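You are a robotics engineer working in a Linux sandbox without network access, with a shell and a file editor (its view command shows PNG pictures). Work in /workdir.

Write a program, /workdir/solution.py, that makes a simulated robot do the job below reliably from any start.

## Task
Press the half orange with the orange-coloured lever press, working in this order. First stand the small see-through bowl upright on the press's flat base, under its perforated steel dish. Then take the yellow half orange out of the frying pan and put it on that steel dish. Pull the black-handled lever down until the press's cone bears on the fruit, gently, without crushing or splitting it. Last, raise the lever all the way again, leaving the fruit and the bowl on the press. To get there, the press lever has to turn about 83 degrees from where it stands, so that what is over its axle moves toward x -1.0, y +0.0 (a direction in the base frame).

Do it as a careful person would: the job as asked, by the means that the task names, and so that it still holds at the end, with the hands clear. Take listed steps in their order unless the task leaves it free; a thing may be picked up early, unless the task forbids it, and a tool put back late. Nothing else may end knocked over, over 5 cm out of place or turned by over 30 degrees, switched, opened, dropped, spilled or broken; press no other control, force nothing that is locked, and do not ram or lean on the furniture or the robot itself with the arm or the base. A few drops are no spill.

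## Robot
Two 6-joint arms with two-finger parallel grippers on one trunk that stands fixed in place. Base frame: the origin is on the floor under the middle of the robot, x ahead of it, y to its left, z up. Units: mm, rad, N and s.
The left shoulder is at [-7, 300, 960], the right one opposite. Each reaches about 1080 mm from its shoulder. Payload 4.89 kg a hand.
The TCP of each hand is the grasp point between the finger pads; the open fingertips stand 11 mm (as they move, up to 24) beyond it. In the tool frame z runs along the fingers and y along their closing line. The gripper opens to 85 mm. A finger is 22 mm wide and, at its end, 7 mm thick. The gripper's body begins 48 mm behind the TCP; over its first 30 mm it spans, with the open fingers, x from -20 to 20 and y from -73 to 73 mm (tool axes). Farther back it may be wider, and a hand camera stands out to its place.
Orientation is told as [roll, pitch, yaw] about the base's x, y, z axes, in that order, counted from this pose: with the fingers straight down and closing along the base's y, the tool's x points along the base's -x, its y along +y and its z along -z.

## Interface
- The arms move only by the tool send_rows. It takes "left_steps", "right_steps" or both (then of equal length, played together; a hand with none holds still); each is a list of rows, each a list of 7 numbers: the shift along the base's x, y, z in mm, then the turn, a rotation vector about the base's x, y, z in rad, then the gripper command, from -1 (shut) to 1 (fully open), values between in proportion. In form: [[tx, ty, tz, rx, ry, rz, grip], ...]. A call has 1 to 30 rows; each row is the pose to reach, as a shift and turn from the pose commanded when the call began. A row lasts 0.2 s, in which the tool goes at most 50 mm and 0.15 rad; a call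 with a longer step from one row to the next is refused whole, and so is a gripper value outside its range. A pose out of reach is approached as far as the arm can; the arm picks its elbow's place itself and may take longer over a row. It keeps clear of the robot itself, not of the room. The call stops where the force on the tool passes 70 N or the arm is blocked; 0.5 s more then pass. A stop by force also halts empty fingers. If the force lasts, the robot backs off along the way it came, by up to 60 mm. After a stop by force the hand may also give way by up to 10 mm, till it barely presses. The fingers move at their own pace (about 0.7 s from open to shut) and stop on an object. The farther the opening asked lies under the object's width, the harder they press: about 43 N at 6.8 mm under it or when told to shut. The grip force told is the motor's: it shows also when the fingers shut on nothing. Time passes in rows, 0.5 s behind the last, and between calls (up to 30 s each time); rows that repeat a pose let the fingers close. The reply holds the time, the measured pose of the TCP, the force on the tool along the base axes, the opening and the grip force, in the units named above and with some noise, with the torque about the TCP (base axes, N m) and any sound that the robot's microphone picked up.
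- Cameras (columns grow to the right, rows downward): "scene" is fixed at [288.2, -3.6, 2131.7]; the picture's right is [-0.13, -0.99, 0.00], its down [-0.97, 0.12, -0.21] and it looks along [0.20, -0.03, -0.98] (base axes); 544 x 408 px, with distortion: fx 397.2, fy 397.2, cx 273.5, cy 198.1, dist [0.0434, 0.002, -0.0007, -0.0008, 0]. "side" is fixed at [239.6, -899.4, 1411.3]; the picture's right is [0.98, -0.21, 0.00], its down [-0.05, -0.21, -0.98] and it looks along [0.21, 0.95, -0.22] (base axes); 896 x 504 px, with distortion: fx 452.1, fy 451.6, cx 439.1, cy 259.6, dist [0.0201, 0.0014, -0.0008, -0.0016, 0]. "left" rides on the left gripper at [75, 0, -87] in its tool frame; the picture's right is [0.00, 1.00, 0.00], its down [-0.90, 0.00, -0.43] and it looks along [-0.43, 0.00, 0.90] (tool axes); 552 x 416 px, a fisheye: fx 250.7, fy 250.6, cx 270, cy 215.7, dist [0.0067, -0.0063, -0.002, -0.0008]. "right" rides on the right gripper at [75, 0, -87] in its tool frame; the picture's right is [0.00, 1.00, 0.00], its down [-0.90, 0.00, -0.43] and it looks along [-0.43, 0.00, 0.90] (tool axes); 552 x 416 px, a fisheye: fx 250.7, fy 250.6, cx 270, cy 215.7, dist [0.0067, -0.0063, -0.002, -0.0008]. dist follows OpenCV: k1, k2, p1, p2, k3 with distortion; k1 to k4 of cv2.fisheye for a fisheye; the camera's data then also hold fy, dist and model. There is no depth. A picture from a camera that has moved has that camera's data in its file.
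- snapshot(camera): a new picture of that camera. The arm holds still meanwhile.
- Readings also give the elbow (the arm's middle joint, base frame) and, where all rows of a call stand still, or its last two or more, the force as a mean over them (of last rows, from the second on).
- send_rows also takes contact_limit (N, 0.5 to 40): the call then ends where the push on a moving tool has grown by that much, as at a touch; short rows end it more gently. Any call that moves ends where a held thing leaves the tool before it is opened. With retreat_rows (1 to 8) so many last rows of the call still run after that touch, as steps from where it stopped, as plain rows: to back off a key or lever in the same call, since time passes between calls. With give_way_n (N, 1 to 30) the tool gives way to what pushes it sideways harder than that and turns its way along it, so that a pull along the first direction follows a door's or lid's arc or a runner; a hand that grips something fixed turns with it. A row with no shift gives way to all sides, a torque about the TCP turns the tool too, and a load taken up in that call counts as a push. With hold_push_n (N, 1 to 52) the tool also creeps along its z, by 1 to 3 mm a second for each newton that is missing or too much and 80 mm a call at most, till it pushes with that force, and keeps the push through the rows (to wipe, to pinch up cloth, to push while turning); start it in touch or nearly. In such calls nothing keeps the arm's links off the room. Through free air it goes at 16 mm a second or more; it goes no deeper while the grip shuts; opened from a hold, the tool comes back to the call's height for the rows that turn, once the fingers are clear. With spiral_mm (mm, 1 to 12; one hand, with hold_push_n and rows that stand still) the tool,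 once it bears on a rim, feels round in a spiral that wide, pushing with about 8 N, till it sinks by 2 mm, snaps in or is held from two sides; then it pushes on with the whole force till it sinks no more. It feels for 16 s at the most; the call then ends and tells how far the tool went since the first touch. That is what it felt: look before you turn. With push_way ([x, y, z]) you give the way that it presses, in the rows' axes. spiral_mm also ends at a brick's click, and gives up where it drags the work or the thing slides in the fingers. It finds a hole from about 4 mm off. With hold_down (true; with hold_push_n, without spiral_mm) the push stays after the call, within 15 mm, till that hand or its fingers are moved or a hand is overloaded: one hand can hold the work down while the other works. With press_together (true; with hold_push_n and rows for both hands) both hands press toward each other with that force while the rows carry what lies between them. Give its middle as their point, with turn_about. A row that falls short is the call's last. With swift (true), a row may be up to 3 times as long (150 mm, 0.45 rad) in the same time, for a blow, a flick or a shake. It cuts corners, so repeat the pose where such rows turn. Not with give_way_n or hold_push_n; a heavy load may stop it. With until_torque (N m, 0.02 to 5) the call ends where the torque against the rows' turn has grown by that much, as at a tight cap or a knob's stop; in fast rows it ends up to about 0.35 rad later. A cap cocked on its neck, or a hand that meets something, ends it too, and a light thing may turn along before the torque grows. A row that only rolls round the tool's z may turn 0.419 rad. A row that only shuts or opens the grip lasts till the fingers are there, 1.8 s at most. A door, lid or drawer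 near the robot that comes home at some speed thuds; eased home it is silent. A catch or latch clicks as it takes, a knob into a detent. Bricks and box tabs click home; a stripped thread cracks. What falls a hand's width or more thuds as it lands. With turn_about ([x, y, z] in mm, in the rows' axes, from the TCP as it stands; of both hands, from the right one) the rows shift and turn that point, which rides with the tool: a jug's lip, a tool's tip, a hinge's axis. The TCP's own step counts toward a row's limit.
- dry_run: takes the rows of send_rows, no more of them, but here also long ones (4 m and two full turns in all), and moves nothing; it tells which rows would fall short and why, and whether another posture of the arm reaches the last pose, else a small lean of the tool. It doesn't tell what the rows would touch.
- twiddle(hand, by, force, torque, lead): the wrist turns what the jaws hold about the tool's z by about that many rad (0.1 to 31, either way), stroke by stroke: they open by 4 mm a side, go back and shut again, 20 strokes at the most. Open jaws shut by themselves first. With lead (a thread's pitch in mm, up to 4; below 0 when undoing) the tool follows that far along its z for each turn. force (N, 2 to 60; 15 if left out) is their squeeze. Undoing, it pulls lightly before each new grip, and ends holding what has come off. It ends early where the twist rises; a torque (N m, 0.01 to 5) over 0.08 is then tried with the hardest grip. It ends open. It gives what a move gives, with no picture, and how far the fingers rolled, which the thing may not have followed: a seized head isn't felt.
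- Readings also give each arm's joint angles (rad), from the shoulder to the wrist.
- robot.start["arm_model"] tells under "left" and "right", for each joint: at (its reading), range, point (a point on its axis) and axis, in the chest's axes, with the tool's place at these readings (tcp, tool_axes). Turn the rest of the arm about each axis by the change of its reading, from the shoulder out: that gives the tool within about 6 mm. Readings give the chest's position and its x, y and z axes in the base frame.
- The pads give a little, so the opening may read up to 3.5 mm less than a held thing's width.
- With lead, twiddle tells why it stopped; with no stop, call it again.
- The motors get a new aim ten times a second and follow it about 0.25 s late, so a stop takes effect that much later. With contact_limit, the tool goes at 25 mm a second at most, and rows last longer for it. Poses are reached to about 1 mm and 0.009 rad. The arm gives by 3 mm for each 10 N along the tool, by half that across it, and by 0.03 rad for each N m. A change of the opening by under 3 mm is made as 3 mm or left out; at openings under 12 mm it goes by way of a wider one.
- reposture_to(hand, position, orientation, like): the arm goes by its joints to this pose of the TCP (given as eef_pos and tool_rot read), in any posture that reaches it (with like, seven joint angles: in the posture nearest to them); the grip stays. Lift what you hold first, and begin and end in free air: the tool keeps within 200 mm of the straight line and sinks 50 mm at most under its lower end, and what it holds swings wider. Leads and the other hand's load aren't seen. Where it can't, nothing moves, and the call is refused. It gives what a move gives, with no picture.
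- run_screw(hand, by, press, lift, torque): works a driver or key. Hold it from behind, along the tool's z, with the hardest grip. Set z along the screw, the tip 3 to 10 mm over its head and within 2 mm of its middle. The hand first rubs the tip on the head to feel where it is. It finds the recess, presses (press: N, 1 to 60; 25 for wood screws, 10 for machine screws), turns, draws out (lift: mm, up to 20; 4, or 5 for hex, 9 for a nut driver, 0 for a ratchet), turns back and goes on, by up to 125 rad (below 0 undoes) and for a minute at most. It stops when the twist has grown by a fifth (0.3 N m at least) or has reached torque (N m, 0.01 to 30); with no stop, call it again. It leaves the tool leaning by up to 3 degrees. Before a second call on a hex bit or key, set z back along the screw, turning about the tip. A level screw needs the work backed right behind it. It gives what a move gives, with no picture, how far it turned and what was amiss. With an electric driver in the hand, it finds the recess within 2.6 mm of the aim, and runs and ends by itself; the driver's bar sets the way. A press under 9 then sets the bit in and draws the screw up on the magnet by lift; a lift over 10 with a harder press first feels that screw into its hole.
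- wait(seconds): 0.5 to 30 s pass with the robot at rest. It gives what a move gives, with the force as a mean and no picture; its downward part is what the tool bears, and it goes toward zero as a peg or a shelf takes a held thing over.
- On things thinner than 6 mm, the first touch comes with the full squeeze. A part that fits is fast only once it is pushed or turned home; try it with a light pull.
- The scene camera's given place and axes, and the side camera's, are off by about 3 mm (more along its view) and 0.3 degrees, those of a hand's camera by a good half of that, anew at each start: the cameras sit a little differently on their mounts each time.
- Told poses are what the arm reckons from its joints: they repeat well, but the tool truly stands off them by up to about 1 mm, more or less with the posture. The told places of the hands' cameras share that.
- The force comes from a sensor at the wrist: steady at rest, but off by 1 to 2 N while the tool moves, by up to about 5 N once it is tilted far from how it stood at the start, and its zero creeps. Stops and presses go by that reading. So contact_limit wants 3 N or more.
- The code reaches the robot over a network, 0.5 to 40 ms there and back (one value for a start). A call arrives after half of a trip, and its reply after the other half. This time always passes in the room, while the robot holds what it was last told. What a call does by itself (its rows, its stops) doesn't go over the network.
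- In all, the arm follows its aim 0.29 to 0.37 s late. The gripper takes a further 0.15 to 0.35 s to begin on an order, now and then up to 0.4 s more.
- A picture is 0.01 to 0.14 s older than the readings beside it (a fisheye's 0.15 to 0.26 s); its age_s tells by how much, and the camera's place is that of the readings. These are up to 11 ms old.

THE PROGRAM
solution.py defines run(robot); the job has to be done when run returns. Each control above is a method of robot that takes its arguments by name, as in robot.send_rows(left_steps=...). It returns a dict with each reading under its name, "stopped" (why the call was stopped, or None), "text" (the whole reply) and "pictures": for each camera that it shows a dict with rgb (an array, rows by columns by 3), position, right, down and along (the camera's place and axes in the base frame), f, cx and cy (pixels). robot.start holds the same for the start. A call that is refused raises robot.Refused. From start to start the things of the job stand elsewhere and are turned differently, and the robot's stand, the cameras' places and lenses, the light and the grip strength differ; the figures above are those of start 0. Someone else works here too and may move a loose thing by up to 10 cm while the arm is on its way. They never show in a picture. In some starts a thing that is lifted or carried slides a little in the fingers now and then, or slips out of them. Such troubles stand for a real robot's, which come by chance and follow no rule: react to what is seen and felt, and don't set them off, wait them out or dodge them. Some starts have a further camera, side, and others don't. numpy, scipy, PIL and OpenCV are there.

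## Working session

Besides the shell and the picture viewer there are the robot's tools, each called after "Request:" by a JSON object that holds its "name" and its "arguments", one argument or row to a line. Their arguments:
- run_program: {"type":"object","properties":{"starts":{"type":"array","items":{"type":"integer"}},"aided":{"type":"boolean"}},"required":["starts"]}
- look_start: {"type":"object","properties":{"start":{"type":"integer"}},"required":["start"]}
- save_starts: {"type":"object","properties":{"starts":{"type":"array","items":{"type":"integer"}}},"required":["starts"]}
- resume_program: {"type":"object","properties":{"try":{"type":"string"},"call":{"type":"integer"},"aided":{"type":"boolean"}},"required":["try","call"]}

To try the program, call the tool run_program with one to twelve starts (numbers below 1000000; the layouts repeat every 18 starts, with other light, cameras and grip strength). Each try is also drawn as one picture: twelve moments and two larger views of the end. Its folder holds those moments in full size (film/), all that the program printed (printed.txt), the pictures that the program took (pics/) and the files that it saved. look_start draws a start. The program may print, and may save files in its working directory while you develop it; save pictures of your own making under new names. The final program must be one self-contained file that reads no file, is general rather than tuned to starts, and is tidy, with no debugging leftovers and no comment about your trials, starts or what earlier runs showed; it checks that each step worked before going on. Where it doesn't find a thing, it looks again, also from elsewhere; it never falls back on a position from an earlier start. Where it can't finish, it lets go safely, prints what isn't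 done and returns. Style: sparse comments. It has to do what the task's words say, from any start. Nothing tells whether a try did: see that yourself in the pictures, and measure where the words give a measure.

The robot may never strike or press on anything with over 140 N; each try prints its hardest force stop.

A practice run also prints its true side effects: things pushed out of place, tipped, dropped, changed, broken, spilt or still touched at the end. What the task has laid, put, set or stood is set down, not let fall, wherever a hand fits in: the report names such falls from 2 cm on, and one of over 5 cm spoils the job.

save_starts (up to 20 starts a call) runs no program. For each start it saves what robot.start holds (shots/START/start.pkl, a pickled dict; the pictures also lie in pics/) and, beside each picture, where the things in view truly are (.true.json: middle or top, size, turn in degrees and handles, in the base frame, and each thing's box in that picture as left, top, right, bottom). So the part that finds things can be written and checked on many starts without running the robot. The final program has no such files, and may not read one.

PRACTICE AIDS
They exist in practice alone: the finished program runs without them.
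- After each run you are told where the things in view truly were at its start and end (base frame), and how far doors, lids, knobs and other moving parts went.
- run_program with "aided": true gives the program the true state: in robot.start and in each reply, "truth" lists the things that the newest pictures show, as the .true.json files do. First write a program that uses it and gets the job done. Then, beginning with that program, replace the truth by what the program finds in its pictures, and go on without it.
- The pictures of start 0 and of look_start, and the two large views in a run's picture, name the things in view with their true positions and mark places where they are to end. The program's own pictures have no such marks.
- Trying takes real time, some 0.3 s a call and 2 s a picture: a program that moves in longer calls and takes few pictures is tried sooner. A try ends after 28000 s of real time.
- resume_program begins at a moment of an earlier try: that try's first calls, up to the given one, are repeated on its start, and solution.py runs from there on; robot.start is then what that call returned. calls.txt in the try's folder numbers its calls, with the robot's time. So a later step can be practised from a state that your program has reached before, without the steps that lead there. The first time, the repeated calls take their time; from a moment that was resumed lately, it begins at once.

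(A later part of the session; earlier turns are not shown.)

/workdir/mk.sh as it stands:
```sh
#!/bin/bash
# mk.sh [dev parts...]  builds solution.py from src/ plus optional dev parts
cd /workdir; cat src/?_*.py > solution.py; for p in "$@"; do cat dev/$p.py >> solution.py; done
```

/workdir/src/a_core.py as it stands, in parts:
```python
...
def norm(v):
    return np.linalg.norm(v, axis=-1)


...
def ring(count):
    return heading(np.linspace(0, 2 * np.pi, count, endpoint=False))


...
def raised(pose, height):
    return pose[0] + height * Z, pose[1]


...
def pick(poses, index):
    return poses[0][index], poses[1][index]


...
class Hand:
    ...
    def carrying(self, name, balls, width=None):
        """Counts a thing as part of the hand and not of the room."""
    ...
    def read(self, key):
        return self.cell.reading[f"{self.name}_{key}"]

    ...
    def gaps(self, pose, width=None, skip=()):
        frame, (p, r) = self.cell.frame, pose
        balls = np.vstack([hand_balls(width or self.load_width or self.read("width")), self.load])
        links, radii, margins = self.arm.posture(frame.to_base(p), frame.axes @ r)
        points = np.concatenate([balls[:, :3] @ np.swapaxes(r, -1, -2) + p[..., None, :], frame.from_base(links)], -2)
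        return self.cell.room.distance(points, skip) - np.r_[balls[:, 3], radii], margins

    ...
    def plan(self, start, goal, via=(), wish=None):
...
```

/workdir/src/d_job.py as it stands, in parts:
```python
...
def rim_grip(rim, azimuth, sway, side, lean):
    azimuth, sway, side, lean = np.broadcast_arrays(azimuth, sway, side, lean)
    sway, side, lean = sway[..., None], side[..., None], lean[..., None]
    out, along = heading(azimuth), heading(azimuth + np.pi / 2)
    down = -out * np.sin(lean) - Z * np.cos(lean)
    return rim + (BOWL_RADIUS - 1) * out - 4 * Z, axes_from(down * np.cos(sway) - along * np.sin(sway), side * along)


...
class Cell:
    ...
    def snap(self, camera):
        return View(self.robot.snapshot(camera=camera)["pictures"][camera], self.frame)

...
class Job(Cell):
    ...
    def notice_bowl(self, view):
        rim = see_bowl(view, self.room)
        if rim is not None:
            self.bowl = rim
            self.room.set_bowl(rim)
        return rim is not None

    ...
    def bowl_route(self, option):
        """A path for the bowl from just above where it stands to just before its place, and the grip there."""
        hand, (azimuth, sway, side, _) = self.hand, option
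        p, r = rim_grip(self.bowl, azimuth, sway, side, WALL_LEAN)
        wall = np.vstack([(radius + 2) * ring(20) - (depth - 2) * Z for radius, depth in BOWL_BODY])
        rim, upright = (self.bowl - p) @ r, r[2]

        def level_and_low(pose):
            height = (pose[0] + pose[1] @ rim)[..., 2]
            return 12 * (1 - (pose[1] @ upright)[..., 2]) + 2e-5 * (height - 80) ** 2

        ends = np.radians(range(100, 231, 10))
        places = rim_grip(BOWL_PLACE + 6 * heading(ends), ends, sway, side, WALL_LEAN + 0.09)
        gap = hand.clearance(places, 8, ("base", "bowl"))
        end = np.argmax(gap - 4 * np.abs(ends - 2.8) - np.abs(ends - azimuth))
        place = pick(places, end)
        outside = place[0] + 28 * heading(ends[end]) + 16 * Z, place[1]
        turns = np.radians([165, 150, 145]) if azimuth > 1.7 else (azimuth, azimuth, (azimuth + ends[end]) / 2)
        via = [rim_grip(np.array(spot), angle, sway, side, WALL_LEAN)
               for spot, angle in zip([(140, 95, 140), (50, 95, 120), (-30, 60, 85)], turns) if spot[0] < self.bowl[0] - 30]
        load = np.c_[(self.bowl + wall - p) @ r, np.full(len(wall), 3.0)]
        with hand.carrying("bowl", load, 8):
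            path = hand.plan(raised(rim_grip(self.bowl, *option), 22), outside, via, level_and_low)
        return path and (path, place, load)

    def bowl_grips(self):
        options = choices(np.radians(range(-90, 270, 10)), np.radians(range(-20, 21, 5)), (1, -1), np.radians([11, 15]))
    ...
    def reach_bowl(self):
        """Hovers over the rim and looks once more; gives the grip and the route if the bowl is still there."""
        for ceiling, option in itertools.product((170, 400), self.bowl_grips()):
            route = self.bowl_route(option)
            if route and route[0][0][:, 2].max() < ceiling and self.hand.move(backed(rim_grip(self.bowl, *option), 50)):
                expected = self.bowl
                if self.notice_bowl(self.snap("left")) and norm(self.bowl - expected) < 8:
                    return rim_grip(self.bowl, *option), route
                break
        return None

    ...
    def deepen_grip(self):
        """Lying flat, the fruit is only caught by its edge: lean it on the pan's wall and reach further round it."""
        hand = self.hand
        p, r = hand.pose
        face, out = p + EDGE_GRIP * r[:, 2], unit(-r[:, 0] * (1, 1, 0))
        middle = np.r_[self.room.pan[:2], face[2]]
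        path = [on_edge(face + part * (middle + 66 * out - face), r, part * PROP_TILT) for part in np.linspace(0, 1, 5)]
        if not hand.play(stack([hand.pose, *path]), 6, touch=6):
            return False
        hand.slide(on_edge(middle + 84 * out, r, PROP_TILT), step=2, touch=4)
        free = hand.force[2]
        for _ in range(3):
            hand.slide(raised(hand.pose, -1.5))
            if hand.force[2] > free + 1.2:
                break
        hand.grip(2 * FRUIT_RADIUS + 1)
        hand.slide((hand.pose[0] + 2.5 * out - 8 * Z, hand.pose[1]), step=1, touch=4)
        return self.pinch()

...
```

```bash
cd /workdir; sed -n 420,470p src/d_job.py; cat src/b_view.py src/c_see.py; cat dev/log.py; cat rep.py; cat dev/e4.py
```

```text
    def raise_lever(self):
        self.swing(self.lever + 0.25, 3, None)
        self.swing(LEVER_UP - 0.06, 10, 12)
        self.swing(LEVER_UP + 0.06, 2, 4)
        self.hand.grip(70)
        self.hand.slide(backed(self.hand.pose, 70), touch=8)
        self.find_lever()

    def press(self):
        pressed = False
        for _ in range(4):
            if not pressed and not (self.notice_bowl(self.snap("right")) and self.bowl_placed()):
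                self.place_bowl()
            if self.take_lever():
                try:
                    pressed = pressed or self.lower_lever()
                finally:
                    self.raise_lever()
                if pressed and self.lever == LEVER_UP:
                    return
                if not pressed:
                    self.place_fruit()
        raise Unfinished("the lever is not all the way up" if pressed else "the cone did not come to bear on the fruit")

    def check(self):
        self.find_fruit()
        if norm(self.fruit - FRUIT_PLACE) > 15:
            self.place_fruit()
        self.place_bowl()

    def withdraw(self):
        if self.room.pan is not None:
            self.hand.move(REST)


def run(robot):
    job = Job(robot)
    try:
        job.survey()
        for name, step in list(job.steps.items()):
            step()
            del job.steps[name]
    except (Unfinished, robot.Refused) as trouble:
        print(f"Not done: {'; '.join(job.steps)} ({trouble})")
    job.withdraw()


# ---------------------------------------------------------------- pictures

class View:
    """A picture and its camera, placed in a given frame."""

    def __init__(self, picture, frame):
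        self.picture = picture
        self.rgb = np.float32(picture["rgb"]) / 255
        self.eye = frame.from_base(np.array(picture["position"], float))
        u, _, v = np.linalg.svd(np.array([picture[key] for key in ("right", "down", "along")], float))
        self.axes = u @ v @ frame.axes
        self.focus = np.array([picture["f"], picture.get("fy", picture["f"])])
        self.centre = np.array([picture["cx"], picture["cy"]])
        self.dist = np.r_[np.ravel(picture.get("dist", [])), np.zeros(5)]
        self.fisheye = picture.get("model") == "fisheye"

    def project(self, points):
        x, y, z = np.moveaxis((points - self.eye) @ self.axes.T, -1, 0)
        k = self.dist
        if self.fisheye:
            r = np.hypot(x, y) + 1e-9
            angle = np.minimum(np.arctan2(r, z), 1.6)
            gain = angle * np.polyval([k[3], k[2], k[1], k[0], 1], angle ** 2) / r
            u, v = x * gain, y * gain
        else:
            x, y = x / np.maximum(z, 1), y / np.maximum(z, 1)
            r2 = np.minimum(x * x + y * y, 2)
            gain = np.polyval([k[4], k[1], k[0], 1], r2)
            u = x * gain + 2 * k[2] * x * y + k[3] * (r2 + 2 * x * x)
            v = y * gain + 2 * k[3] * x * y + k[2] * (r2 + 2 * y * y)
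        return np.stack([u, v], -1) * self.focus + self.centre

    def ray(self, pixel):
        aim = pixel = np.asarray(pixel, float)
        for _ in range(5):
            flat = (aim - self.centre) / self.focus
            r = norm(flat)[..., None] + 1e-9
            way = unit(np.concatenate([flat, r / np.tan(r) if self.fisheye else r / r], -1)) @ self.axes
            aim = aim + pixel - self.project(self.eye + 1e3 * way)
        return way

    def sample(self, image, points):
        """The image's values at a two-dimensional array of points."""
        return cv2.remap(image, np.float32(self.project(points)), None, cv2.INTER_LINEAR)

    def tinted(self, hues, saturation, value):
        hsv = cv2.cvtColor(cv2.blur(self.rgb, (3, 3)), cv2.COLOR_RGB2HSV)
        return np.float32(cv2.inRange(hsv, (hues[0], saturation, value), (hues[1], 1.0, 1.0)) > 0)


def grid(low, high, step, z):
    x, y = np.meshgrid(np.arange(low[0], high[0], step), np.arange(low[1], high[1], step), indexing="ij")
    return np.stack([x, y, np.full_like(x, z, dtype=float)], -1)


def fit_outline(views, images, outline, guess, reaches):
    """Moves a model until its outline lies where the images fall off from inside to outside.

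    outline(parameters, eye) gives points and their outward normals across the line of sight.
    Returns the parameters and the share of the outline that lies on an edge.
    """
    for reach in reaches:
        edges = []
        for view, image in zip(views, images):
            points, normals = outline(guess, view.eye)
            pixel = norm(points - view.eye) / view.focus[0]
            steps = np.arange(-4, 4.1, 0.125) * np.maximum(reach / 2, pixel)[:, None]
            profile = view.sample(image, points[:, None] + steps[..., None] * normals[:, None])
            fall = (profile[:, :-8] - profile[:, 8:]).clip(0) * np.hanning(57) ** 0.5
            peak = (fall - 0.6 * fall.max(1, keepdims=True)).clip(0) + 1e-9
            offset = np.average(steps[:, 4:-4], 1, peak)
            sharp = fall.max(1) > 0.25 * np.percentile(fall.max(1), 80) + 0.005
            edges.append((points + offset[:, None] * normals, normals * (sharp / np.maximum(pixel, 1))[:, None]))

        def misses(x):
            return np.concatenate([np.sum((outline(x, view.eye)[0] - found) * scaled, -1)
                                   for view, (found, scaled) in zip(views, edges)])

        guess = optimize.least_squares(misses, guess, loss="cauchy", f_scale=reach / 3, max_nfev=12).x
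    sharp = np.concatenate([norm(scaled) > 0 for _, scaled in edges])
    return guess, np.mean(sharp & (np.abs(misses(guess)) < 1.2))


def orange(view):
    red, green, blue = np.moveaxis(view.rgb, -1, 0)
    return np.minimum(red - blue, 2 * (red - green)).clip(0)


def press_outline(place, eye):
    frame = Frame(place[:3], place[3] / TURN_MM)
    eye = frame.from_base(eye)
    points, normals = [], []
    for out in (X, Y, -X, -Y):
        along = np.cross(Z, out)
        facing = (eye - BASE_MIDDLE - out * BASE_HALF) @ out > 0
        edge = BASE_MIDDLE + (out + (-Z if facing else Z) + np.linspace(-0.85, 0.85, 20)[:, None] * along) * BASE_HALF
        points.append(edge)
        normals.append(unit(np.cross(edge - eye, along)))
    return frame.to_base(np.vstack(points)), np.vstack(normals) @ frame.axes.T


def spot_press(pictures):
    """Votes for the orange base plate over places, heights and headings."""
    views = [View(picture, Frame()) for picture in pictures]
    masks = [view.tinted((12, 33), 0.42, 0.4) for view in views]
    cells = grid((-144, -144), (145, 145), 6, 0)
    best, most = None, 0.7
    for z in range(700, 1010, 10):
        plane = grid((150, -700), (1100, 500), 6, z + BASE_MIDDLE[2])
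        votes = sum(view.sample(mask, plane) for view, mask in zip(views, masks))
        for yaw in np.radians(range(-40, 41, 10)):
            beyond = (np.abs(cells @ turn(yaw * Z)) - BASE_HALF)[..., :2].max(-1)
            inside, around = beyond < 0, (beyond > 3) & (beyond < 27)
            score = cv2.filter2D(votes, -1, np.float32(inside / inside.sum() - around / around.sum()))
            if score.max() > most:
                most = score.max()
                best = Frame(plane.reshape(-1, 3)[score.argmax()] - turn(yaw * Z) @ BASE_MIDDLE, yaw)
    return best


def fit_press(pictures, frame):
    views = [View(picture, Frame()) for picture in pictures]
    place, share = fit_outline(views, [orange(view) for view in views], press_outline,
                               np.r_[frame.origin, frame.yaw * TURN_MM], (10, 6, 3, 2))
    return Frame(place[:3], place[3] / TURN_MM), share


def thin_lines(view, low, high, z):
    """Evidence of thin dark and thin bright lines on a level plane, for each way across them."""
    flat = view.sample(np.log(view.rgb.mean(-1) + 0.15), grid(low, high, 1, z))
    cells = grid((-12, -12), (13, 13), 1, 0)
    lines = []
    for way in ring(48)[:24]:
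        kernel = np.exp(-(cells @ way / 0.8) ** 2 - (cells @ np.cross(Z, way) / 6) ** 2)
        line = cv2.filter2D(flat, -1, np.float32(kernel / kernel.sum()))
        sides = [cv2.warpAffine(line, np.c_[np.eye(2), shift * way[1::-1]], line.shape[::-1]) for shift in (-3, 3)]
        lines.append([np.minimum(*sides) - line, line - np.maximum(*sides)])
    lines = np.clip(lines, 0, None)
    lines /= lines.max(0) + 0.015
    lines -= lines.mean(0)

    def evidence(way, bright, points):
        where = np.float32(points[..., 1::-1] - low[::-1])
        return cv2.remap(lines[way % 24, bright], where, None, cv2.INTER_LINEAR)
    return evidence


def peak(places, scores, width):
    """The best place, refined by the scores around it, and its score."""
    places, scores = places.reshape(-1, 3), scores.ravel()
    near = norm(places - places[scores.argmax()]) < width
    return np.average(places[near], 0, np.exp(12 * scores[near] / max(scores.max(), 1e-3))), scores.max()


def see_bowl(view, room):
    """The rim's middle. The bowl shows as a dark line round its near wall and a bright one on its far lip."""
    found = []
    for low, high, floor in (((-90, -65), (300, 135), 0), ((-85, -72), (85, 73), BASE_TOP)):
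        rims = grid(low, high, 2, floor + BOWL_HEIGHT)
        evidence = thin_lines(view, np.subtract(low, 90), np.add(high, 90), floor + BOWL_HEIGHT)
        toward = (view.eye - rims) * (1, 1, 0)
        radius, depth = np.transpose(BOWL_BODY)
        sunk = depth / (view.eye[2] - floor - BOWL_HEIGHT + depth)
        scores = 0
        for k, way in enumerate(ring(48)):
            widest = np.argmax((toward @ way)[..., None] * sunk + radius * (1 - sunk), -1)[..., None]
            wall = rims + toward * sunk[widest] + (radius * (1 - sunk))[widest] * way
            near = 1.5 * (toward @ way) / (norm(toward) + 1)
            scores += np.clip(0.4 + near, 0.4, 1) * evidence(k, 0, wall) / 48
            scores += np.clip(0.25 - near, 0.5, 1) * evidence(k, 1, rims + 60.2 * way) / 48
        likely = (scores > 0.09) & ((np.abs(rims - BASE_MIDDLE) < BASE_HALF)[..., :2].all(-1) == (floor > 0))
        body = rims[likely][:, None] + np.vstack([56 * ring(16), -20 * Z])
        skip = ("counter", "base", "bowl", "fruit")
        likely[likely] = ((room.distance(body, skip).min(-1) > -5)
                          & (room.in_sight(view.eye, body[:, :16:2], skip).mean(-1) > 0.45))
        found.append(peak(rims, scores * likely, 7))
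    rim, score = max(found, key=lambda item: item[1])
    return rim if score > 0.135 else None


def see_pan(view):
    """The middle of the frying pan's bright rim."""
    low, high = np.array([-30, 190]), np.array([260, 480])
    rims = grid(low, high, 2, PAN_RIM)
    evidence = thin_lines(view, low - 120, high + 120, PAN_RIM)
    rim, score = peak(rims, np.mean([evidence(k, 1, rims + PAN_RADIUS * way) for k, way in enumerate(ring(48))], 0), 7)
    return rim if score > 0.17 else None


def see_pot(views):
    plane = grid((-200, -200), (450, 300), 3, POT_LID - 12)
    votes = sum(view.sample(view.tinted((34, 47), 0.3, 0.3), plane) for view in views)
    radius = norm(grid((-78, -78), (79, 79), 3, 0))
    inside, around = radius < POT_RADIUS - 3, (radius > POT_RADIUS + 5) & (radius < 78)
    lid, score = peak(plane, cv2.filter2D(votes, -1, np.float32(inside / inside.sum() - around / around.sum())), 20)
    return lid + 12 * Z if score > 0.8 else None


def see_lever(view):
    """The angle of the lever's handle, from the orange arm that carries it."""
    angles = np.radians(np.arange(0, 110, 0.5))
    line, across = (np.array([lever_line(angle + extra) for angle in angles])[:, None] for extra in (0, np.pi / 2))
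    arm = PIVOT + np.linspace(115, 175, 16)[:, None] * line
    left, middle, right = (view.sample(orange(view), arm + side * across).mean(-1) for side in (-22, 0, 22))
    scores = (middle - np.maximum(left, right)).clip(0)
    return np.average(angles, 0, (scores - 0.6 * scores.max()).clip(0)) + 0.04 if scores.max() > 0.15 else None


def yellow(view):
    red, green, blue = np.moveaxis(view.rgb, -1, 0)
    return (green - blue - np.abs(red - green)).clip(0)


def dome_outline(eye, face, axis, swell=0.0):
    sine = min(FRUIT_RADIUS / norm(face - eye), 0.9)
    normals = (np.sqrt(1 - sine ** 2) * ring(60) - sine * Z) @ axes_from(face - eye, X + 0.1 * Y).T
    ways = unit(normals - 0.999 * axis * np.minimum(normals @ axis, 0)[:, None])
    return face + (FRUIT_RADIUS - 0.4 + swell) * ways, normals


def fruit_guesses(view, room):
    """Rough middles of the yellow patches that have the fruit's size at some resting height."""
    tinted, green = view.tinted((46, 72), 0.45, 0.1) > 0, view.rgb[..., 1]
    for dimmest in (0.5, 0.25):
        mask = tinted & (green > dimmest * np.percentile(np.r_[0, green[tinted]], 90))
        mask = cv2.morphologyEx(np.uint8(mask), cv2.MORPH_OPEN, np.ones((3, 3)))
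        contours, _ = cv2.findContours(mask, cv2.RETR_EXTERNAL, cv2.CHAIN_APPROX_NONE)
        for contour in sorted(contours, key=cv2.contourArea, reverse=True)[:3]:
            rays = view.ray(contour[:, 0])
            way = unit(rays.mean(0))
            for floor in (PAN_FLOOR, DISH_TOP, STOVE_TOP, BASE_TOP, 0):
                distance = (floor + 12 - view.eye[2]) / way[2]
                middle = view.eye + distance * way
                if 25 < distance * np.percentile(norm(rays - way), 75) < 44 and room.floor(middle) == floor:
                    yield middle, floor


def lying(place, floor):
    """A half fruit on its cut face at x, y; a third value allows for blur at its edge."""
    return np.r_[place[:2], floor], Z, 1.2 * np.sin(place[2])


def leaning(place, floor):
    """A half fruit at x, y with its low edge on the floor, tilted by two more values."""
    tilt = np.r_[place[2:], 0] / FRUIT_RADIUS
    return np.r_[place[:2], floor + FRUIT_RADIUS * np.sin(min(norm(tilt), np.pi / 2))], turn(tilt)[:, 2]


def see_fruit(view, room):
    """The middle of the cut face and the axis of the dome."""
    image, best, most = yellow(view), None, 0.55
    models = [(lying, [0], 0.0)] + [(leaning, 24 * way[:2], 0.12) for way in ring(6)]
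    for (model, extra, doubt), (middle, floor) in itertools.product(models, fruit_guesses(view, room)):
        face, axis = model(np.r_[0, 0, extra], floor)[:2]
        start = middle + (view.eye - middle) * (face[2] - floor) / (view.eye[2] - middle[2]) - 10 * axis
        place, share = fit_outline([view], [image], lambda x, eye: dome_outline(eye, *model(x, floor)),
                                   np.r_[start[:2], extra], (10, 5, 2))
        face, axis = model(place, floor)[:2]
        if share - doubt > most and (model is lying or axis[2] < 0.975):
            best, most = (face, axis), share - doubt
        if most > 0.87:
            break
    return best


def see_held_fruit(view, face):
    face, share = fit_outline([view], [yellow(view)], lambda x, eye: dome_outline(eye, x, Z), face, (12, 6, 2))
    return face if share > 0.45 else None


# ---- development logging
import pickle, time
np.set_printoptions(suppress=True, precision=1, linewidth=200)
LOG = []; CELL = []
import builtins
_f = open('log.txt', 'w')
def print(*a):
    builtins.print(*a, file=_f, flush=True)
    if str(a[0]).startswith(('Not', 'Done')): builtins.print(*a)
def _T(reading): return {t['name']: t for t in reading.get('truth', [])}
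_snap, _send, _plan, _init = Cell.snap, Hand.send, Hand.plan, Cell.__init__
class Spy:
    def __init__(s, robot): s.r = robot
    def __getattr__(s, k): return getattr(s.r, k)
    def snapshot(s, **k):
        s.shot = s.r.snapshot(**k); return s.shot
def init(self, robot):
    CELL.append(self); _init(self, Spy(robot))
def snap(self, camera):
    import inspect
    v = _snap(self, camera); T = _T(self.robot.shot); who = inspect.stack()[1].function
    if who == 'look_at': who = inspect.stack()[3].function
    p = dict(v.picture); rgb = p.pop('rgb')
    LOG.append(dict(pic=p, png=cv2.imencode('.png', rgb)[1], truth=T, who=who, camera=camera, frame=(self.frame.origin, self.frame.yaw), pose=(self.hand if camera == 'left' else self.helper).pose,
                    width=self.reading.get(camera + '_width'), clock=self.reading['clock']))
    pickle.dump(LOG, open('log.pkl', 'wb'))
    if 'press dish' in T and len(LOG) in (3, 4): print('  FRAME', self.frame.origin, np.degrees(self.frame.yaw), 'dish in it', self.frame.from_base(np.array(T['press dish']['top'])))
    print('  SNAP', len(LOG) - 1, camera, who, *[f"{n[:6]} {self.frame.from_base(np.array(T[n]['centre']))} t{T[n]['tilt']}" for n in ('clear bowl', 'orange half') if n in T], T.get('press lever', {}).get('now', ''))
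    if who in ('carry_fruit',) and 'orange half' in T: print('  HELD', (self.frame.from_base(np.array(T['orange half']['centre'])) - self.hand.pose[0]) @ self.hand.pose[1], T['orange half']['tilt'])
    return v
def send(self, rows, **o):
    import inspect
    s = _send(self, rows, **o); who = '<'.join(f.function for f in inspect.stack()[1:5] if f.function not in ('play', 'run', '<module>'))
    print(self.read('eef_pos') and '', f"{self.cell.reading['clock']:.0f}", self.name[0], who, np.size(rows) // 6, self.pose[0], 'w', self.read('width'), self.read('gripper_force'), 'F', self.force, (s or '')[28:70])
    return s
def plan(self, start, goal, via=(), wish=None):
    t = time.time(); path = _plan(self, start, goal, via, wish)
    print('  PLAN', goal[0], 'NONE' if path is None else f'{self.clearance(path).min():.1f} mid {self.clearance(path)[len(path[0])//5:-len(path[0])//5].min():.1f} len {len(path[0])*5} top {path[0][:,2].max():.0f}', f'{time.time()-t:.1f}s'); return path
Cell.snap, Hand.send, Hand.plan, Cell.__init__ = snap, send, plan, init
def _wrap(name):
    f = globals()[name]
    def g(*a):
        t = time.time(); r = f(*a); print('  SEE', name[4:], np.degrees(r).round(1) if name == 'see_lever' and r is not None else r, f'{time.time()-t:.1f}s'); return r
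    globals()[name] = g
for _n in ('see_bowl', 'see_fruit', 'see_held_fruit', 'see_pan', 'see_pot', 'see_lever'): _wrap(_n)
import sys,re,glob
# rep.py RUN : notable events of each try
for d in sorted(glob.glob(f'runs/{sys.argv[1]}_*'),key=lambda s:int(s.split('start')[1])):
    txt=open(d+'/log.txt').read(); last={}; who=''
    n=lambda p:len(re.findall(p,txt))
    print('==',d[5:],'bowl looks',n('left find_bowl'),'reach',n('left reach_bowl'),'| fruit looks',n('left find_fruit'),'take',n('left take_fruit'),'pinch',n('grip<pinch'),'| lever',n('slide<take_lever'),n(' swing<lower'),'|',*re.findall(r'HELD (.*)',txt),'z',*re.findall(r'dish in it .* ([\d.]+) *\]',txt)[:1])
    for l in txt.splitlines():
        note=''
        if 'SNAP' in l:
            who=l[:32].strip()
            for k,v,t in re.findall(r'(clear|orange) +\[([^\]]*)\] t(\d+)',l):
                v=[float(x) for x in v.split()]
                if k in last and 'survey' not in last[k][1] and sum((a-b)**2 for a,b in zip(v,last[k][0]))>36 and not re.search('carry|release',l) and not (abs(v[0]+5)<15 and abs(v[1])<10): note+=f' MOVED {k} {last[k][0]}->{v} t{t}'
                last[k]=v,who
            if note: print('  ',who,note)
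        elif 'SEE' in l:
            if 'None' in l and 'pan' not in l: print('  ',who,l)
        elif 'held thing' in l or 'NONE' in l or 'Not' in l or ('PLAN' in l and float(l.split('mid ')[1].split()[0])<0) or (re.search(r'\): |: the',l) and not re.search('slide<(release|take_fruit)|swing',l)): print('  ',l[:130].rstrip())
FRUIT_PINCH = 11.0
def run(robot):
    j = Job(robot); j.survey(); h = j.hand
    def state(t):
        j.snap('left'); T = _T(j.robot.shot); o = T['orange half']; c = j.frame.from_base(np.array(o['centre'])); p, r = h.pose
        pan = j.frame.from_base(np.array(T['frying pan']['centre']))[:2] if 'frying pan' in T else None
        print('STATE', t, 'tilt', o['tilt'], 'tool', (c - p) @ r, 'pan', pan, 'F', h.force, h.read('width'), h.read('gripper_force'))
    def deepen(tilt0, rho, loose, way):
        hand = h; tilt0 = np.radians(tilt0); way = np.radians(way)
        p, r = hand.pose
        depth, out = fingertip(64) + 0.7, unit(-r[:, 0] * (1, 1, 0))
        face = p + depth * r[:, 2]
        middle = np.r_[j.room.pan[:2], face[2]]
        def leaning(spot, tilt):
            axes = turn(tilt * np.cross(out, Z)) @ r
            return spot + (FRUIT_RADIUS * np.sin(tilt) + 1) * Z - depth * axes[:, 2], axes
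        path = [leaning(face + part * (middle + 66 * out - face), part * tilt0) for part in np.linspace(0, 1, 5)]
        if not hand.play(stack([hand.pose, *path]), 6, touch=6): return False
        hand.slide(leaning(middle + rho * out, tilt0), step=2, touch=4)
        hand.slide(raised(hand.pose, -2.5)); state('propped')
        hand.grip(hand.opening + loose); state('loose')
        hand.slide((hand.pose[0] + 8 * (np.sin(way) * out - np.cos(way) * Z), hand.pose[1]), step=1, touch=9); state('pushed')
        return j.pinch()
    V = [(38, 84, 7, 18), (42, 87, 7, 15), (38, 84, 7, 18), (42, 87, 7, 15), (38, 84, 7, 18), (42, 87, 7, 15)]
    for i, v in enumerate(V):
        j.find_fruit()
        if not j.take_fruit(): state('not taken'); continue
        print('STATE =====', v, h.opening); state('pinched')
        ok = j.dome[2] < .99 or deepen(*v); state('deep %s' % ok)
        if ok and j.lift_fruit():
            state('up'); h.slide((j.room.pan + ((0, 0, 4), (-20, 20, 4), (10, -25, 4))[i % 3], h.pose[1]))
        j.release_fruit()
```

```bash
cd /workdir; cp -r src src_ctx4; python3 - <<'E'
s=open('src/d_job.py').read()
s=s.replace('''        with hand.carrying("bowl", load, 8):
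            path = hand.plan(raised(rim_grip(self.bowl, *option), 22), outside, via, level_and_low)
''','''        with hand.carrying("bowl", load, 8):
            lifts = rim_grip(self.bowl + 7 * ring(12) + 22 * Z, np.full(12, azimuth), *option[1:])
            crowding = np.exp(-hand.gaps(lifts)[0] / 8).sum(-1)
            path = hand.plan(pick(lifts, crowding.argmin()), outside, via, level_and_low)
''')
s=s.replace('''                expected = self.bowl
                if self.notice_bowl(self.snap("left")) and norm(self.bowl - expected) < 8:
                    return rim_grip(self.bowl, *option), route
                break
''','''                expected, points = self.bowl, route[0][0]
                if self.notice_bowl(self.snap("left")) and norm(self.bowl - expected) < 8:
                    points += np.clip(1 - np.arange(len(points)) / 16, 0, 1)[:, None] * (self.bowl - expected)
                    return rim_grip(self.bowl, *option), route
                break
''')
open('src/d_job.py','w').write(s)
E
cat dev/t_route.py; cat dev/e5.py; grep -n -B3 -A22 "deepen" runs/024_start30/log.txt | head -80
```

```text
exec(open('/workdir/dev/data.py').read())
class FakeRobot:
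    def __init__(s,n):
        s.start=pickle.load(open(f'/workdir/shots/{n}/start.pkl','rb')); s.T={}
        for f in glob.glob(f'/workdir/shots/{n}/pics/*.true.json'):
            for t in json.load(open(f))['things']: s.T[t['name']]=t
def fake(n):
    r=FakeRobot(n); j=Job(r); j.frame=Frame([*r.T['press dish']['top'][:2],860]); j.room.set_pan(np.array([110,275,170.])); j.room.set_pot(np.array([281,-35,67.]))
    j.reading['left_width']=38; return j
def test(n,xy,z=47):
    j=fake(n); j.bowl=np.array([*xy,z],float); j.room.set_bowl(j.bowl); t=time.time(); out=[]
    for o in j.bowl_grips():
        r=j.bowl_route(o); g=j.hand.clearance(rim_grip(j.bowl,*o),38,('counter','base','bowl'))
        if not r: out.append(f"[{np.degrees(o[0]):.0f} s{o[2]:.0f} NONE]"); continue
        path,place,load=r
        with j.hand.carrying('bowl',load,8): c=j.hand.clearance(path)
        up=rim_grip(j.bowl,*o[:3],WALL_LEAN)[1][2]; tilt=np.degrees(np.arccos((path[1]@up)[:,2].clip(-1,1))).max()
        out.append(f"[{np.degrees(o[0]):.0f} sw{np.degrees(o[1]):.0f} s{o[2]:.0f} g{g:.0f} | clr {c.min():.0f} mid {c[8:-8].min() if len(c)>17 else 0:.0f} top {path[0][:,2].max():.0f} len {len(c)*5} tilt {tilt:.0f} end {np.degrees(np.arctan2(place[0][1],place[0][0])):.0f}]"); break
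    print(n,j.frame.origin[:2],xy,*out,f'{time.time()-t:.1f}s',flush=True)
if __name__=='__main__':
    for n in (8,13):
        for xy in [(284,111),(250,105),(229,105),(208,105),(190,108),(172,105),(189,75),(179,61),(170,40),(168,75),(200,60),(220,75),(250,85)]: test(n,xy)
        for xy in [(-40,25),(-10,35),(-45,-20),(20,55),(0,-30)]: test(n,xy,61)
def run(robot):
    j = Job(robot); j.survey(); h = j.hand
    def state(t):
        j.snap('left'); T = _T(j.robot.shot); o = T['orange half']; c = j.frame.from_base(np.array(o['centre'])); p, r = h.pose
        pan = j.frame.from_base(np.array(T['frying pan']['centre']))[:2] if 'frying pan' in T else None
        print('STATE', t, 'tilt', o['tilt'], 'at', c, 'tool', (c - p) @ r, 'pan', pan, 'F', h.force, h.read('width'), h.read('gripper_force'))
    first = robot.start['pictures']['scene']['position'][0] > 280
    spots = [(0, 54), (-38, 38), (-54, 0), (38, -38), (0, -54), (-38, -38)]
    i = 0
    for _ in range(10):
        j.find_fruit()
        if not j.take_fruit(): state('not taken'); continue
        print('STATE =====', np.degrees(np.arctan2(*-h.pose[1][1::-1, 0]))); state('pinched')
        ok = not j.flat_in_pan() or j.deepen_grip(); state('deep %s' % ok)
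        if ok and j.lift_fruit():
            if i == len(spots):
                j.carry_fruit(); j.release_fruit(); state('end'); break
            spot = j.room.pan + (*spots[i], 0); i += 1
            g = j.dome_grip(spot - 27 * Z, Z, 85)
            h.slide(raised(h.pose, 25)); h.slide(raised(g, 55), step=14); h.slide(raised(g, 22))
        j.release_fruit()
53- 81 l slide<take_fruit<place_fruit 30 [110.8 273.5 142.4] w 76.3 0.2 F [-0.4  0.8  0.8] ): the force on the tool changed by as muc
54- 82 l slide<take_fruit<place_fruit 2 [110.6 274.5 144.3] w 76.3 0.0 F [-0.3  0.2  0. ] 
55- 84 l grip<pinch<take_fruit<place_fruit 3 [110.3 274.2 145.9] w 64.8 10.1 F [-0.6  0.5  1.9] 
56: 90 l deepen_grip<place_fruit 26 [165.3 272.4 162.1] w 63.1 4.2 F [ 1.  -0.5 -1.3] 
57: 93 l slide<deepen_grip<place_fruit 11 [183.7 272.7 164.6] w 63.1 4.1 F [ 0.8 -0.3 -0.6] 
58: 94 l slide<deepen_grip<place_fruit 2 [183.7 272.7 164.5] w 63.1 4.1 F [ 1.3 -0.4  2.1] 
59: 96 l grip<deepen_grip<place_fruit 3 [183.6 272.7 163.2] w 68.9 0.1 F [ 1.1 -0.3  0.5] 
60: 98 l slide<deepen_grip<place_fruit 10 [186.7 272.6 155.1] w 68.9 0.1 F [ 0.8 -0.  -0.1] 
61: 101 l grip<pinch<deepen_grip<place_fruit 3 [186.3 272.5 155.5] w 64.8 11.3 F [ 0.5 -0.3  0. ] 
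62- 107 l lift_fruit<place_fruit 29 [134.7 274.2 174.2] w 64.8 11.5 F [ 0.   0.  -1.4] 
63- 108 l lift_fruit<place_fruit 3 [131.1 273.9 174.7] w 64.8 11.1 F [ 0.1  0.2 -0.9] 
64-  PLAN [  0.    0.  203.4] 8.2 mid 24.4 len 375 top 240 0.1s
65- 113 l follow<move<carry_fruit 21 [  7.2  74.9 239. ] w 64.8 11.2 F [-0.1  0.2 -1. ] 
66- 118 l follow<move<carry_fruit 11 [  0.3   0.3 203.1] w 64.8 11.4 F [-0.3  0.3 -0.3] 
67-  SNAP 7 left carry_fruit clear  [-12.4   1.5  35.8] t0 orange [  4.6  -2.5 203.8] t7 95.0
68-  HELD [-5.1  0.6 -0.7] 7
69-  SEE held_fruit [  2.6  -5.3 184.2] 0.0s
70- 119 l slide<carry_fruit<place_fruit 3 [ -2.2   4.8 203.8] w 64.8 11.6 F [-0.1  0.2 -0.8] 
71- 122 l slide<release_fruit<place_fruit 19 [ -2.3   5.  192.2] w 64.8 11.7 F [-0.9 -0.9 -0.7] ): the force on the tool changed by as muc
72- 123 l grip<release_fruit<place_fruit 3 [ -2.2   5.2 193.1] w 76.1 0.1 F [-0.4  0.1 -0.3] 
73- 126 l slide<release_fruit<place_fruit 9 [ -2.2   5.1 231. ] w 76.1 0.1 F [-0.3  0.  -0.3] 
74-  PLAN [-24.7  -3.5 332.2] 16.1 mid 27.9 len 140 top 332 0.0s
75- 128 l follow<move<look_at 4 [-13.6   5.8 252.5] w 76.1 0.0 F [ 0.1 -0.1 -0.3] 
76- 129 l follow<move<look_at 5 [-24.7  -3.  331.8] w 76.1 0.0 F [ 0.5 -0.7 -0.4] 
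77-  SNAP 8 left find_fruit clear  [-12.4   1.5  35.8] t0 orange [ -0.4   3.5 186.8] t0 95.0
78-  SEE pan [115.1 270.8 170. ] 0.4s
79-  SEE fruit (array([ -3.7,   2.2, 172. ]), array([0., 0., 1.])) 0.0s
80-  SNAP 9 right press clear  [-12.4   1.5  35.8] t0 orange [ -0.4   3.5 186.8] t0 95.0
81-  SEE bowl [-11.4  -0.   61. ] 0.6s
82-  SNAP 10 right find_lever clear  [-12.4   1.5  35.8] t0 orange [ -0.4   3.5 186.8] t0 95.0
83-  SEE lever 99.4 0.0s
```

```bash
cd /workdir; sed -i 's/hand.pose\[0\] + 2.5 \* out - 8 \* Z/hand.pose[0] + 3 * out - 10.5 * Z/' src/d_job.py; ./mk.sh log; python3 dev/t_route.py 2>&1 | tail -40
```

```text
8 [ 490. -110.] (284, 111) [200 sw-5 s1 g36 | clr 1 mid 13 top 148 len 465 tilt 8 end 162] 0.2s
8 [ 490. -110.] (250, 105) [200 sw-5 s1 g36 | clr 10 mid 12 top 146 len 445 tilt 8 end 162] 0.2s
8 [ 490. -110.] (229, 105) [200 sw-5 s1 g25 | clr 10 mid 11 top 144 len 435 tilt 9 end 162] 0.2s
8 [ 490. -110.] (208, 105) [200 sw-5 s1 g16 | clr 9 mid 11 top 144 len 425 tilt 9 end 162] 0.2s
8 [ 490. -110.] (190, 108) [210 sw-10 s1 g15 | clr 6 mid 11 top 142 len 435 tilt 9 end 162] 0.2s
8 [ 490. -110.] (172, 105) [-20 sw-5 s1 g24 | clr 10 mid 16 top 126 len 835 tilt 5 end 162] 0.5s
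8 [ 490. -110.] (189, 75) [20 sw10 s-1 g25 | clr 15 mid 23 top 253 len 1100 tilt 5 end 162] 1.6s
8 [ 490. -110.] (179, 61) [30 s-1 NONE] [20 sw5 s1 g27 | clr 11 mid 13 top 129 len 790 tilt 7 end 162] 1.4s
8 [ 490. -110.] (170, 40) [20 sw5 s1 g29 | clr 13 mid 13 top 129 len 785 tilt 8 end 162] 0.3s
8 [ 490. -110.] (168, 75) [20 sw5 s-1 g32 | clr 15 mid 20 top 248 len 1110 tilt 5 end 162] 1.7s
8 [ 490. -110.] (200, 60) [140 sw0 s1 g8 | clr 5 mid 8 top 245 len 670 tilt 5 end 162] 1.2s
8 [ 490. -110.] (220, 75) [190 sw-10 s1 g27 | clr 11 mid 11 top 141 len 405 tilt 7 end 162] 0.1s
8 [ 490. -110.] (250, 85) [190 sw-5 s1 g35 | clr 8 mid 12 top 145 len 425 tilt 8 end 162] 0.1s
8 [ 490. -110.] (-40, 25) [170 sw-20 s1 g28 | clr 18 mid 0 top 85 len 55 tilt 5 end 162] 0.0s
8 [ 490. -110.] (-10, 35) [160 sw-20 s1 g22 | clr 16 mid 0 top 85 len 55 tilt 5 end 162] 0.0s
8 [ 490. -110.] (-45, -20) [160 sw20 s1 g30 | clr 18 mid 0 top 85 len 55 tilt 5 end 162] 0.0s
8 [ 490. -110.] (20, 55) [150 sw-15 s1 g25 | clr 6 mid 25 top 92 len 120 tilt 5 end 162] 0.1s
8 [ 490. -110.] (0, -30) [200 sw20 s1 g19 | clr 7 mid 22 top 93 len 200 tilt 5 end 162] 0.1s
13 [ 590. -160.] (284, 111) [200 sw-5 s1 g36 | clr 1 mid 12 top 147 len 465 tilt 8 end 162] 0.2s
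13 [ 590. -160.] (250, 105) [200 sw-5 s1 g36 | clr 10 mid 12 top 146 len 445 tilt 8 end 162] 0.1s
13 [ 590. -160.] (229, 105) [200 sw-5 s1 g25 | clr 10 mid 11 top 144 len 435 tilt 9 end 162] 0.2s
13 [ 590. -160.] (208, 105) [200 sw-5 s1 g16 | clr 9 mid 11 top 144 len 425 tilt 9 end 162] 0.2s
13 [ 590. -160.] (190, 108) [210 sw-10 s1 g15 | clr 6 mid 11 top 142 len 435 tilt 9 end 162] 0.2s
13 [ 590. -160.] (172, 105) [210 s-1 NONE] [10 sw20 s-1 g7 | clr 10 mid 13 top 238 len 1110 tilt 6 end 162] 3.1s
13 [ 590. -160.] (189, 75) [130 sw20 s1 g4 | clr 6 mid 6 top 246 len 690 tilt 5 end 162] 1.3s
13 [ 590. -160.] (179, 61) [30 sw15 s-1 g19 | clr 15 mid 16 top 240 len 1140 tilt 5 end 162] 1.6s
13 [ 590. -160.] (170, 40) [130 sw-5 s1 g11 | clr 9 mid 11 top 131 len 375 tilt 5 end 162] 0.1s
13 [ 590. -160.] (168, 75) [20 sw15 s-1 g19 | clr 14 mid 14 top 239 len 1120 tilt 7 end 162] 1.6s
13 [ 590. -160.] (200, 60) [140 sw0 s1 g8 | clr 5 mid 8 top 245 len 670 tilt 5 end 162] 1.1s
13 [ 590. -160.] (220, 75) [190 sw-10 s1 g27 | clr 11 mid 11 top 141 len 405 tilt 7 end 162] 0.1s
13 [ 590. -160.] (250, 85) [190 sw-5 s1 g35 | clr 8 mid 12 top 145 len 425 tilt 8 end 162] 0.1s
13 [ 590. -160.] (-40, 25) [170 sw-20 s1 g28 | clr 18 mid 0 top 85 len 55 tilt 5 end 162] 0.0s
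13 [ 590. -160.] (-10, 35) [160 sw-20 s1 g22 | clr 16 mid 0 top 85 len 55 tilt 5 end 162] 0.0s
13 [ 590. -160.] (-45, -20) [160 sw20 s1 g30 | clr 18 mid 0 top 85 len 55 tilt 5 end 162] 0.0s
13 [ 590. -160.] (20, 55) [150 sw-15 s1 g25 | clr 6 mid 25 top 92 len 120 tilt 5 end 162] 0.1s
13 [ 590. -160.] (0, -30) [200 sw20 s1 g19 | clr 7 mid 23 top 93 len 200 tilt 5 end 162] 0.1s
```

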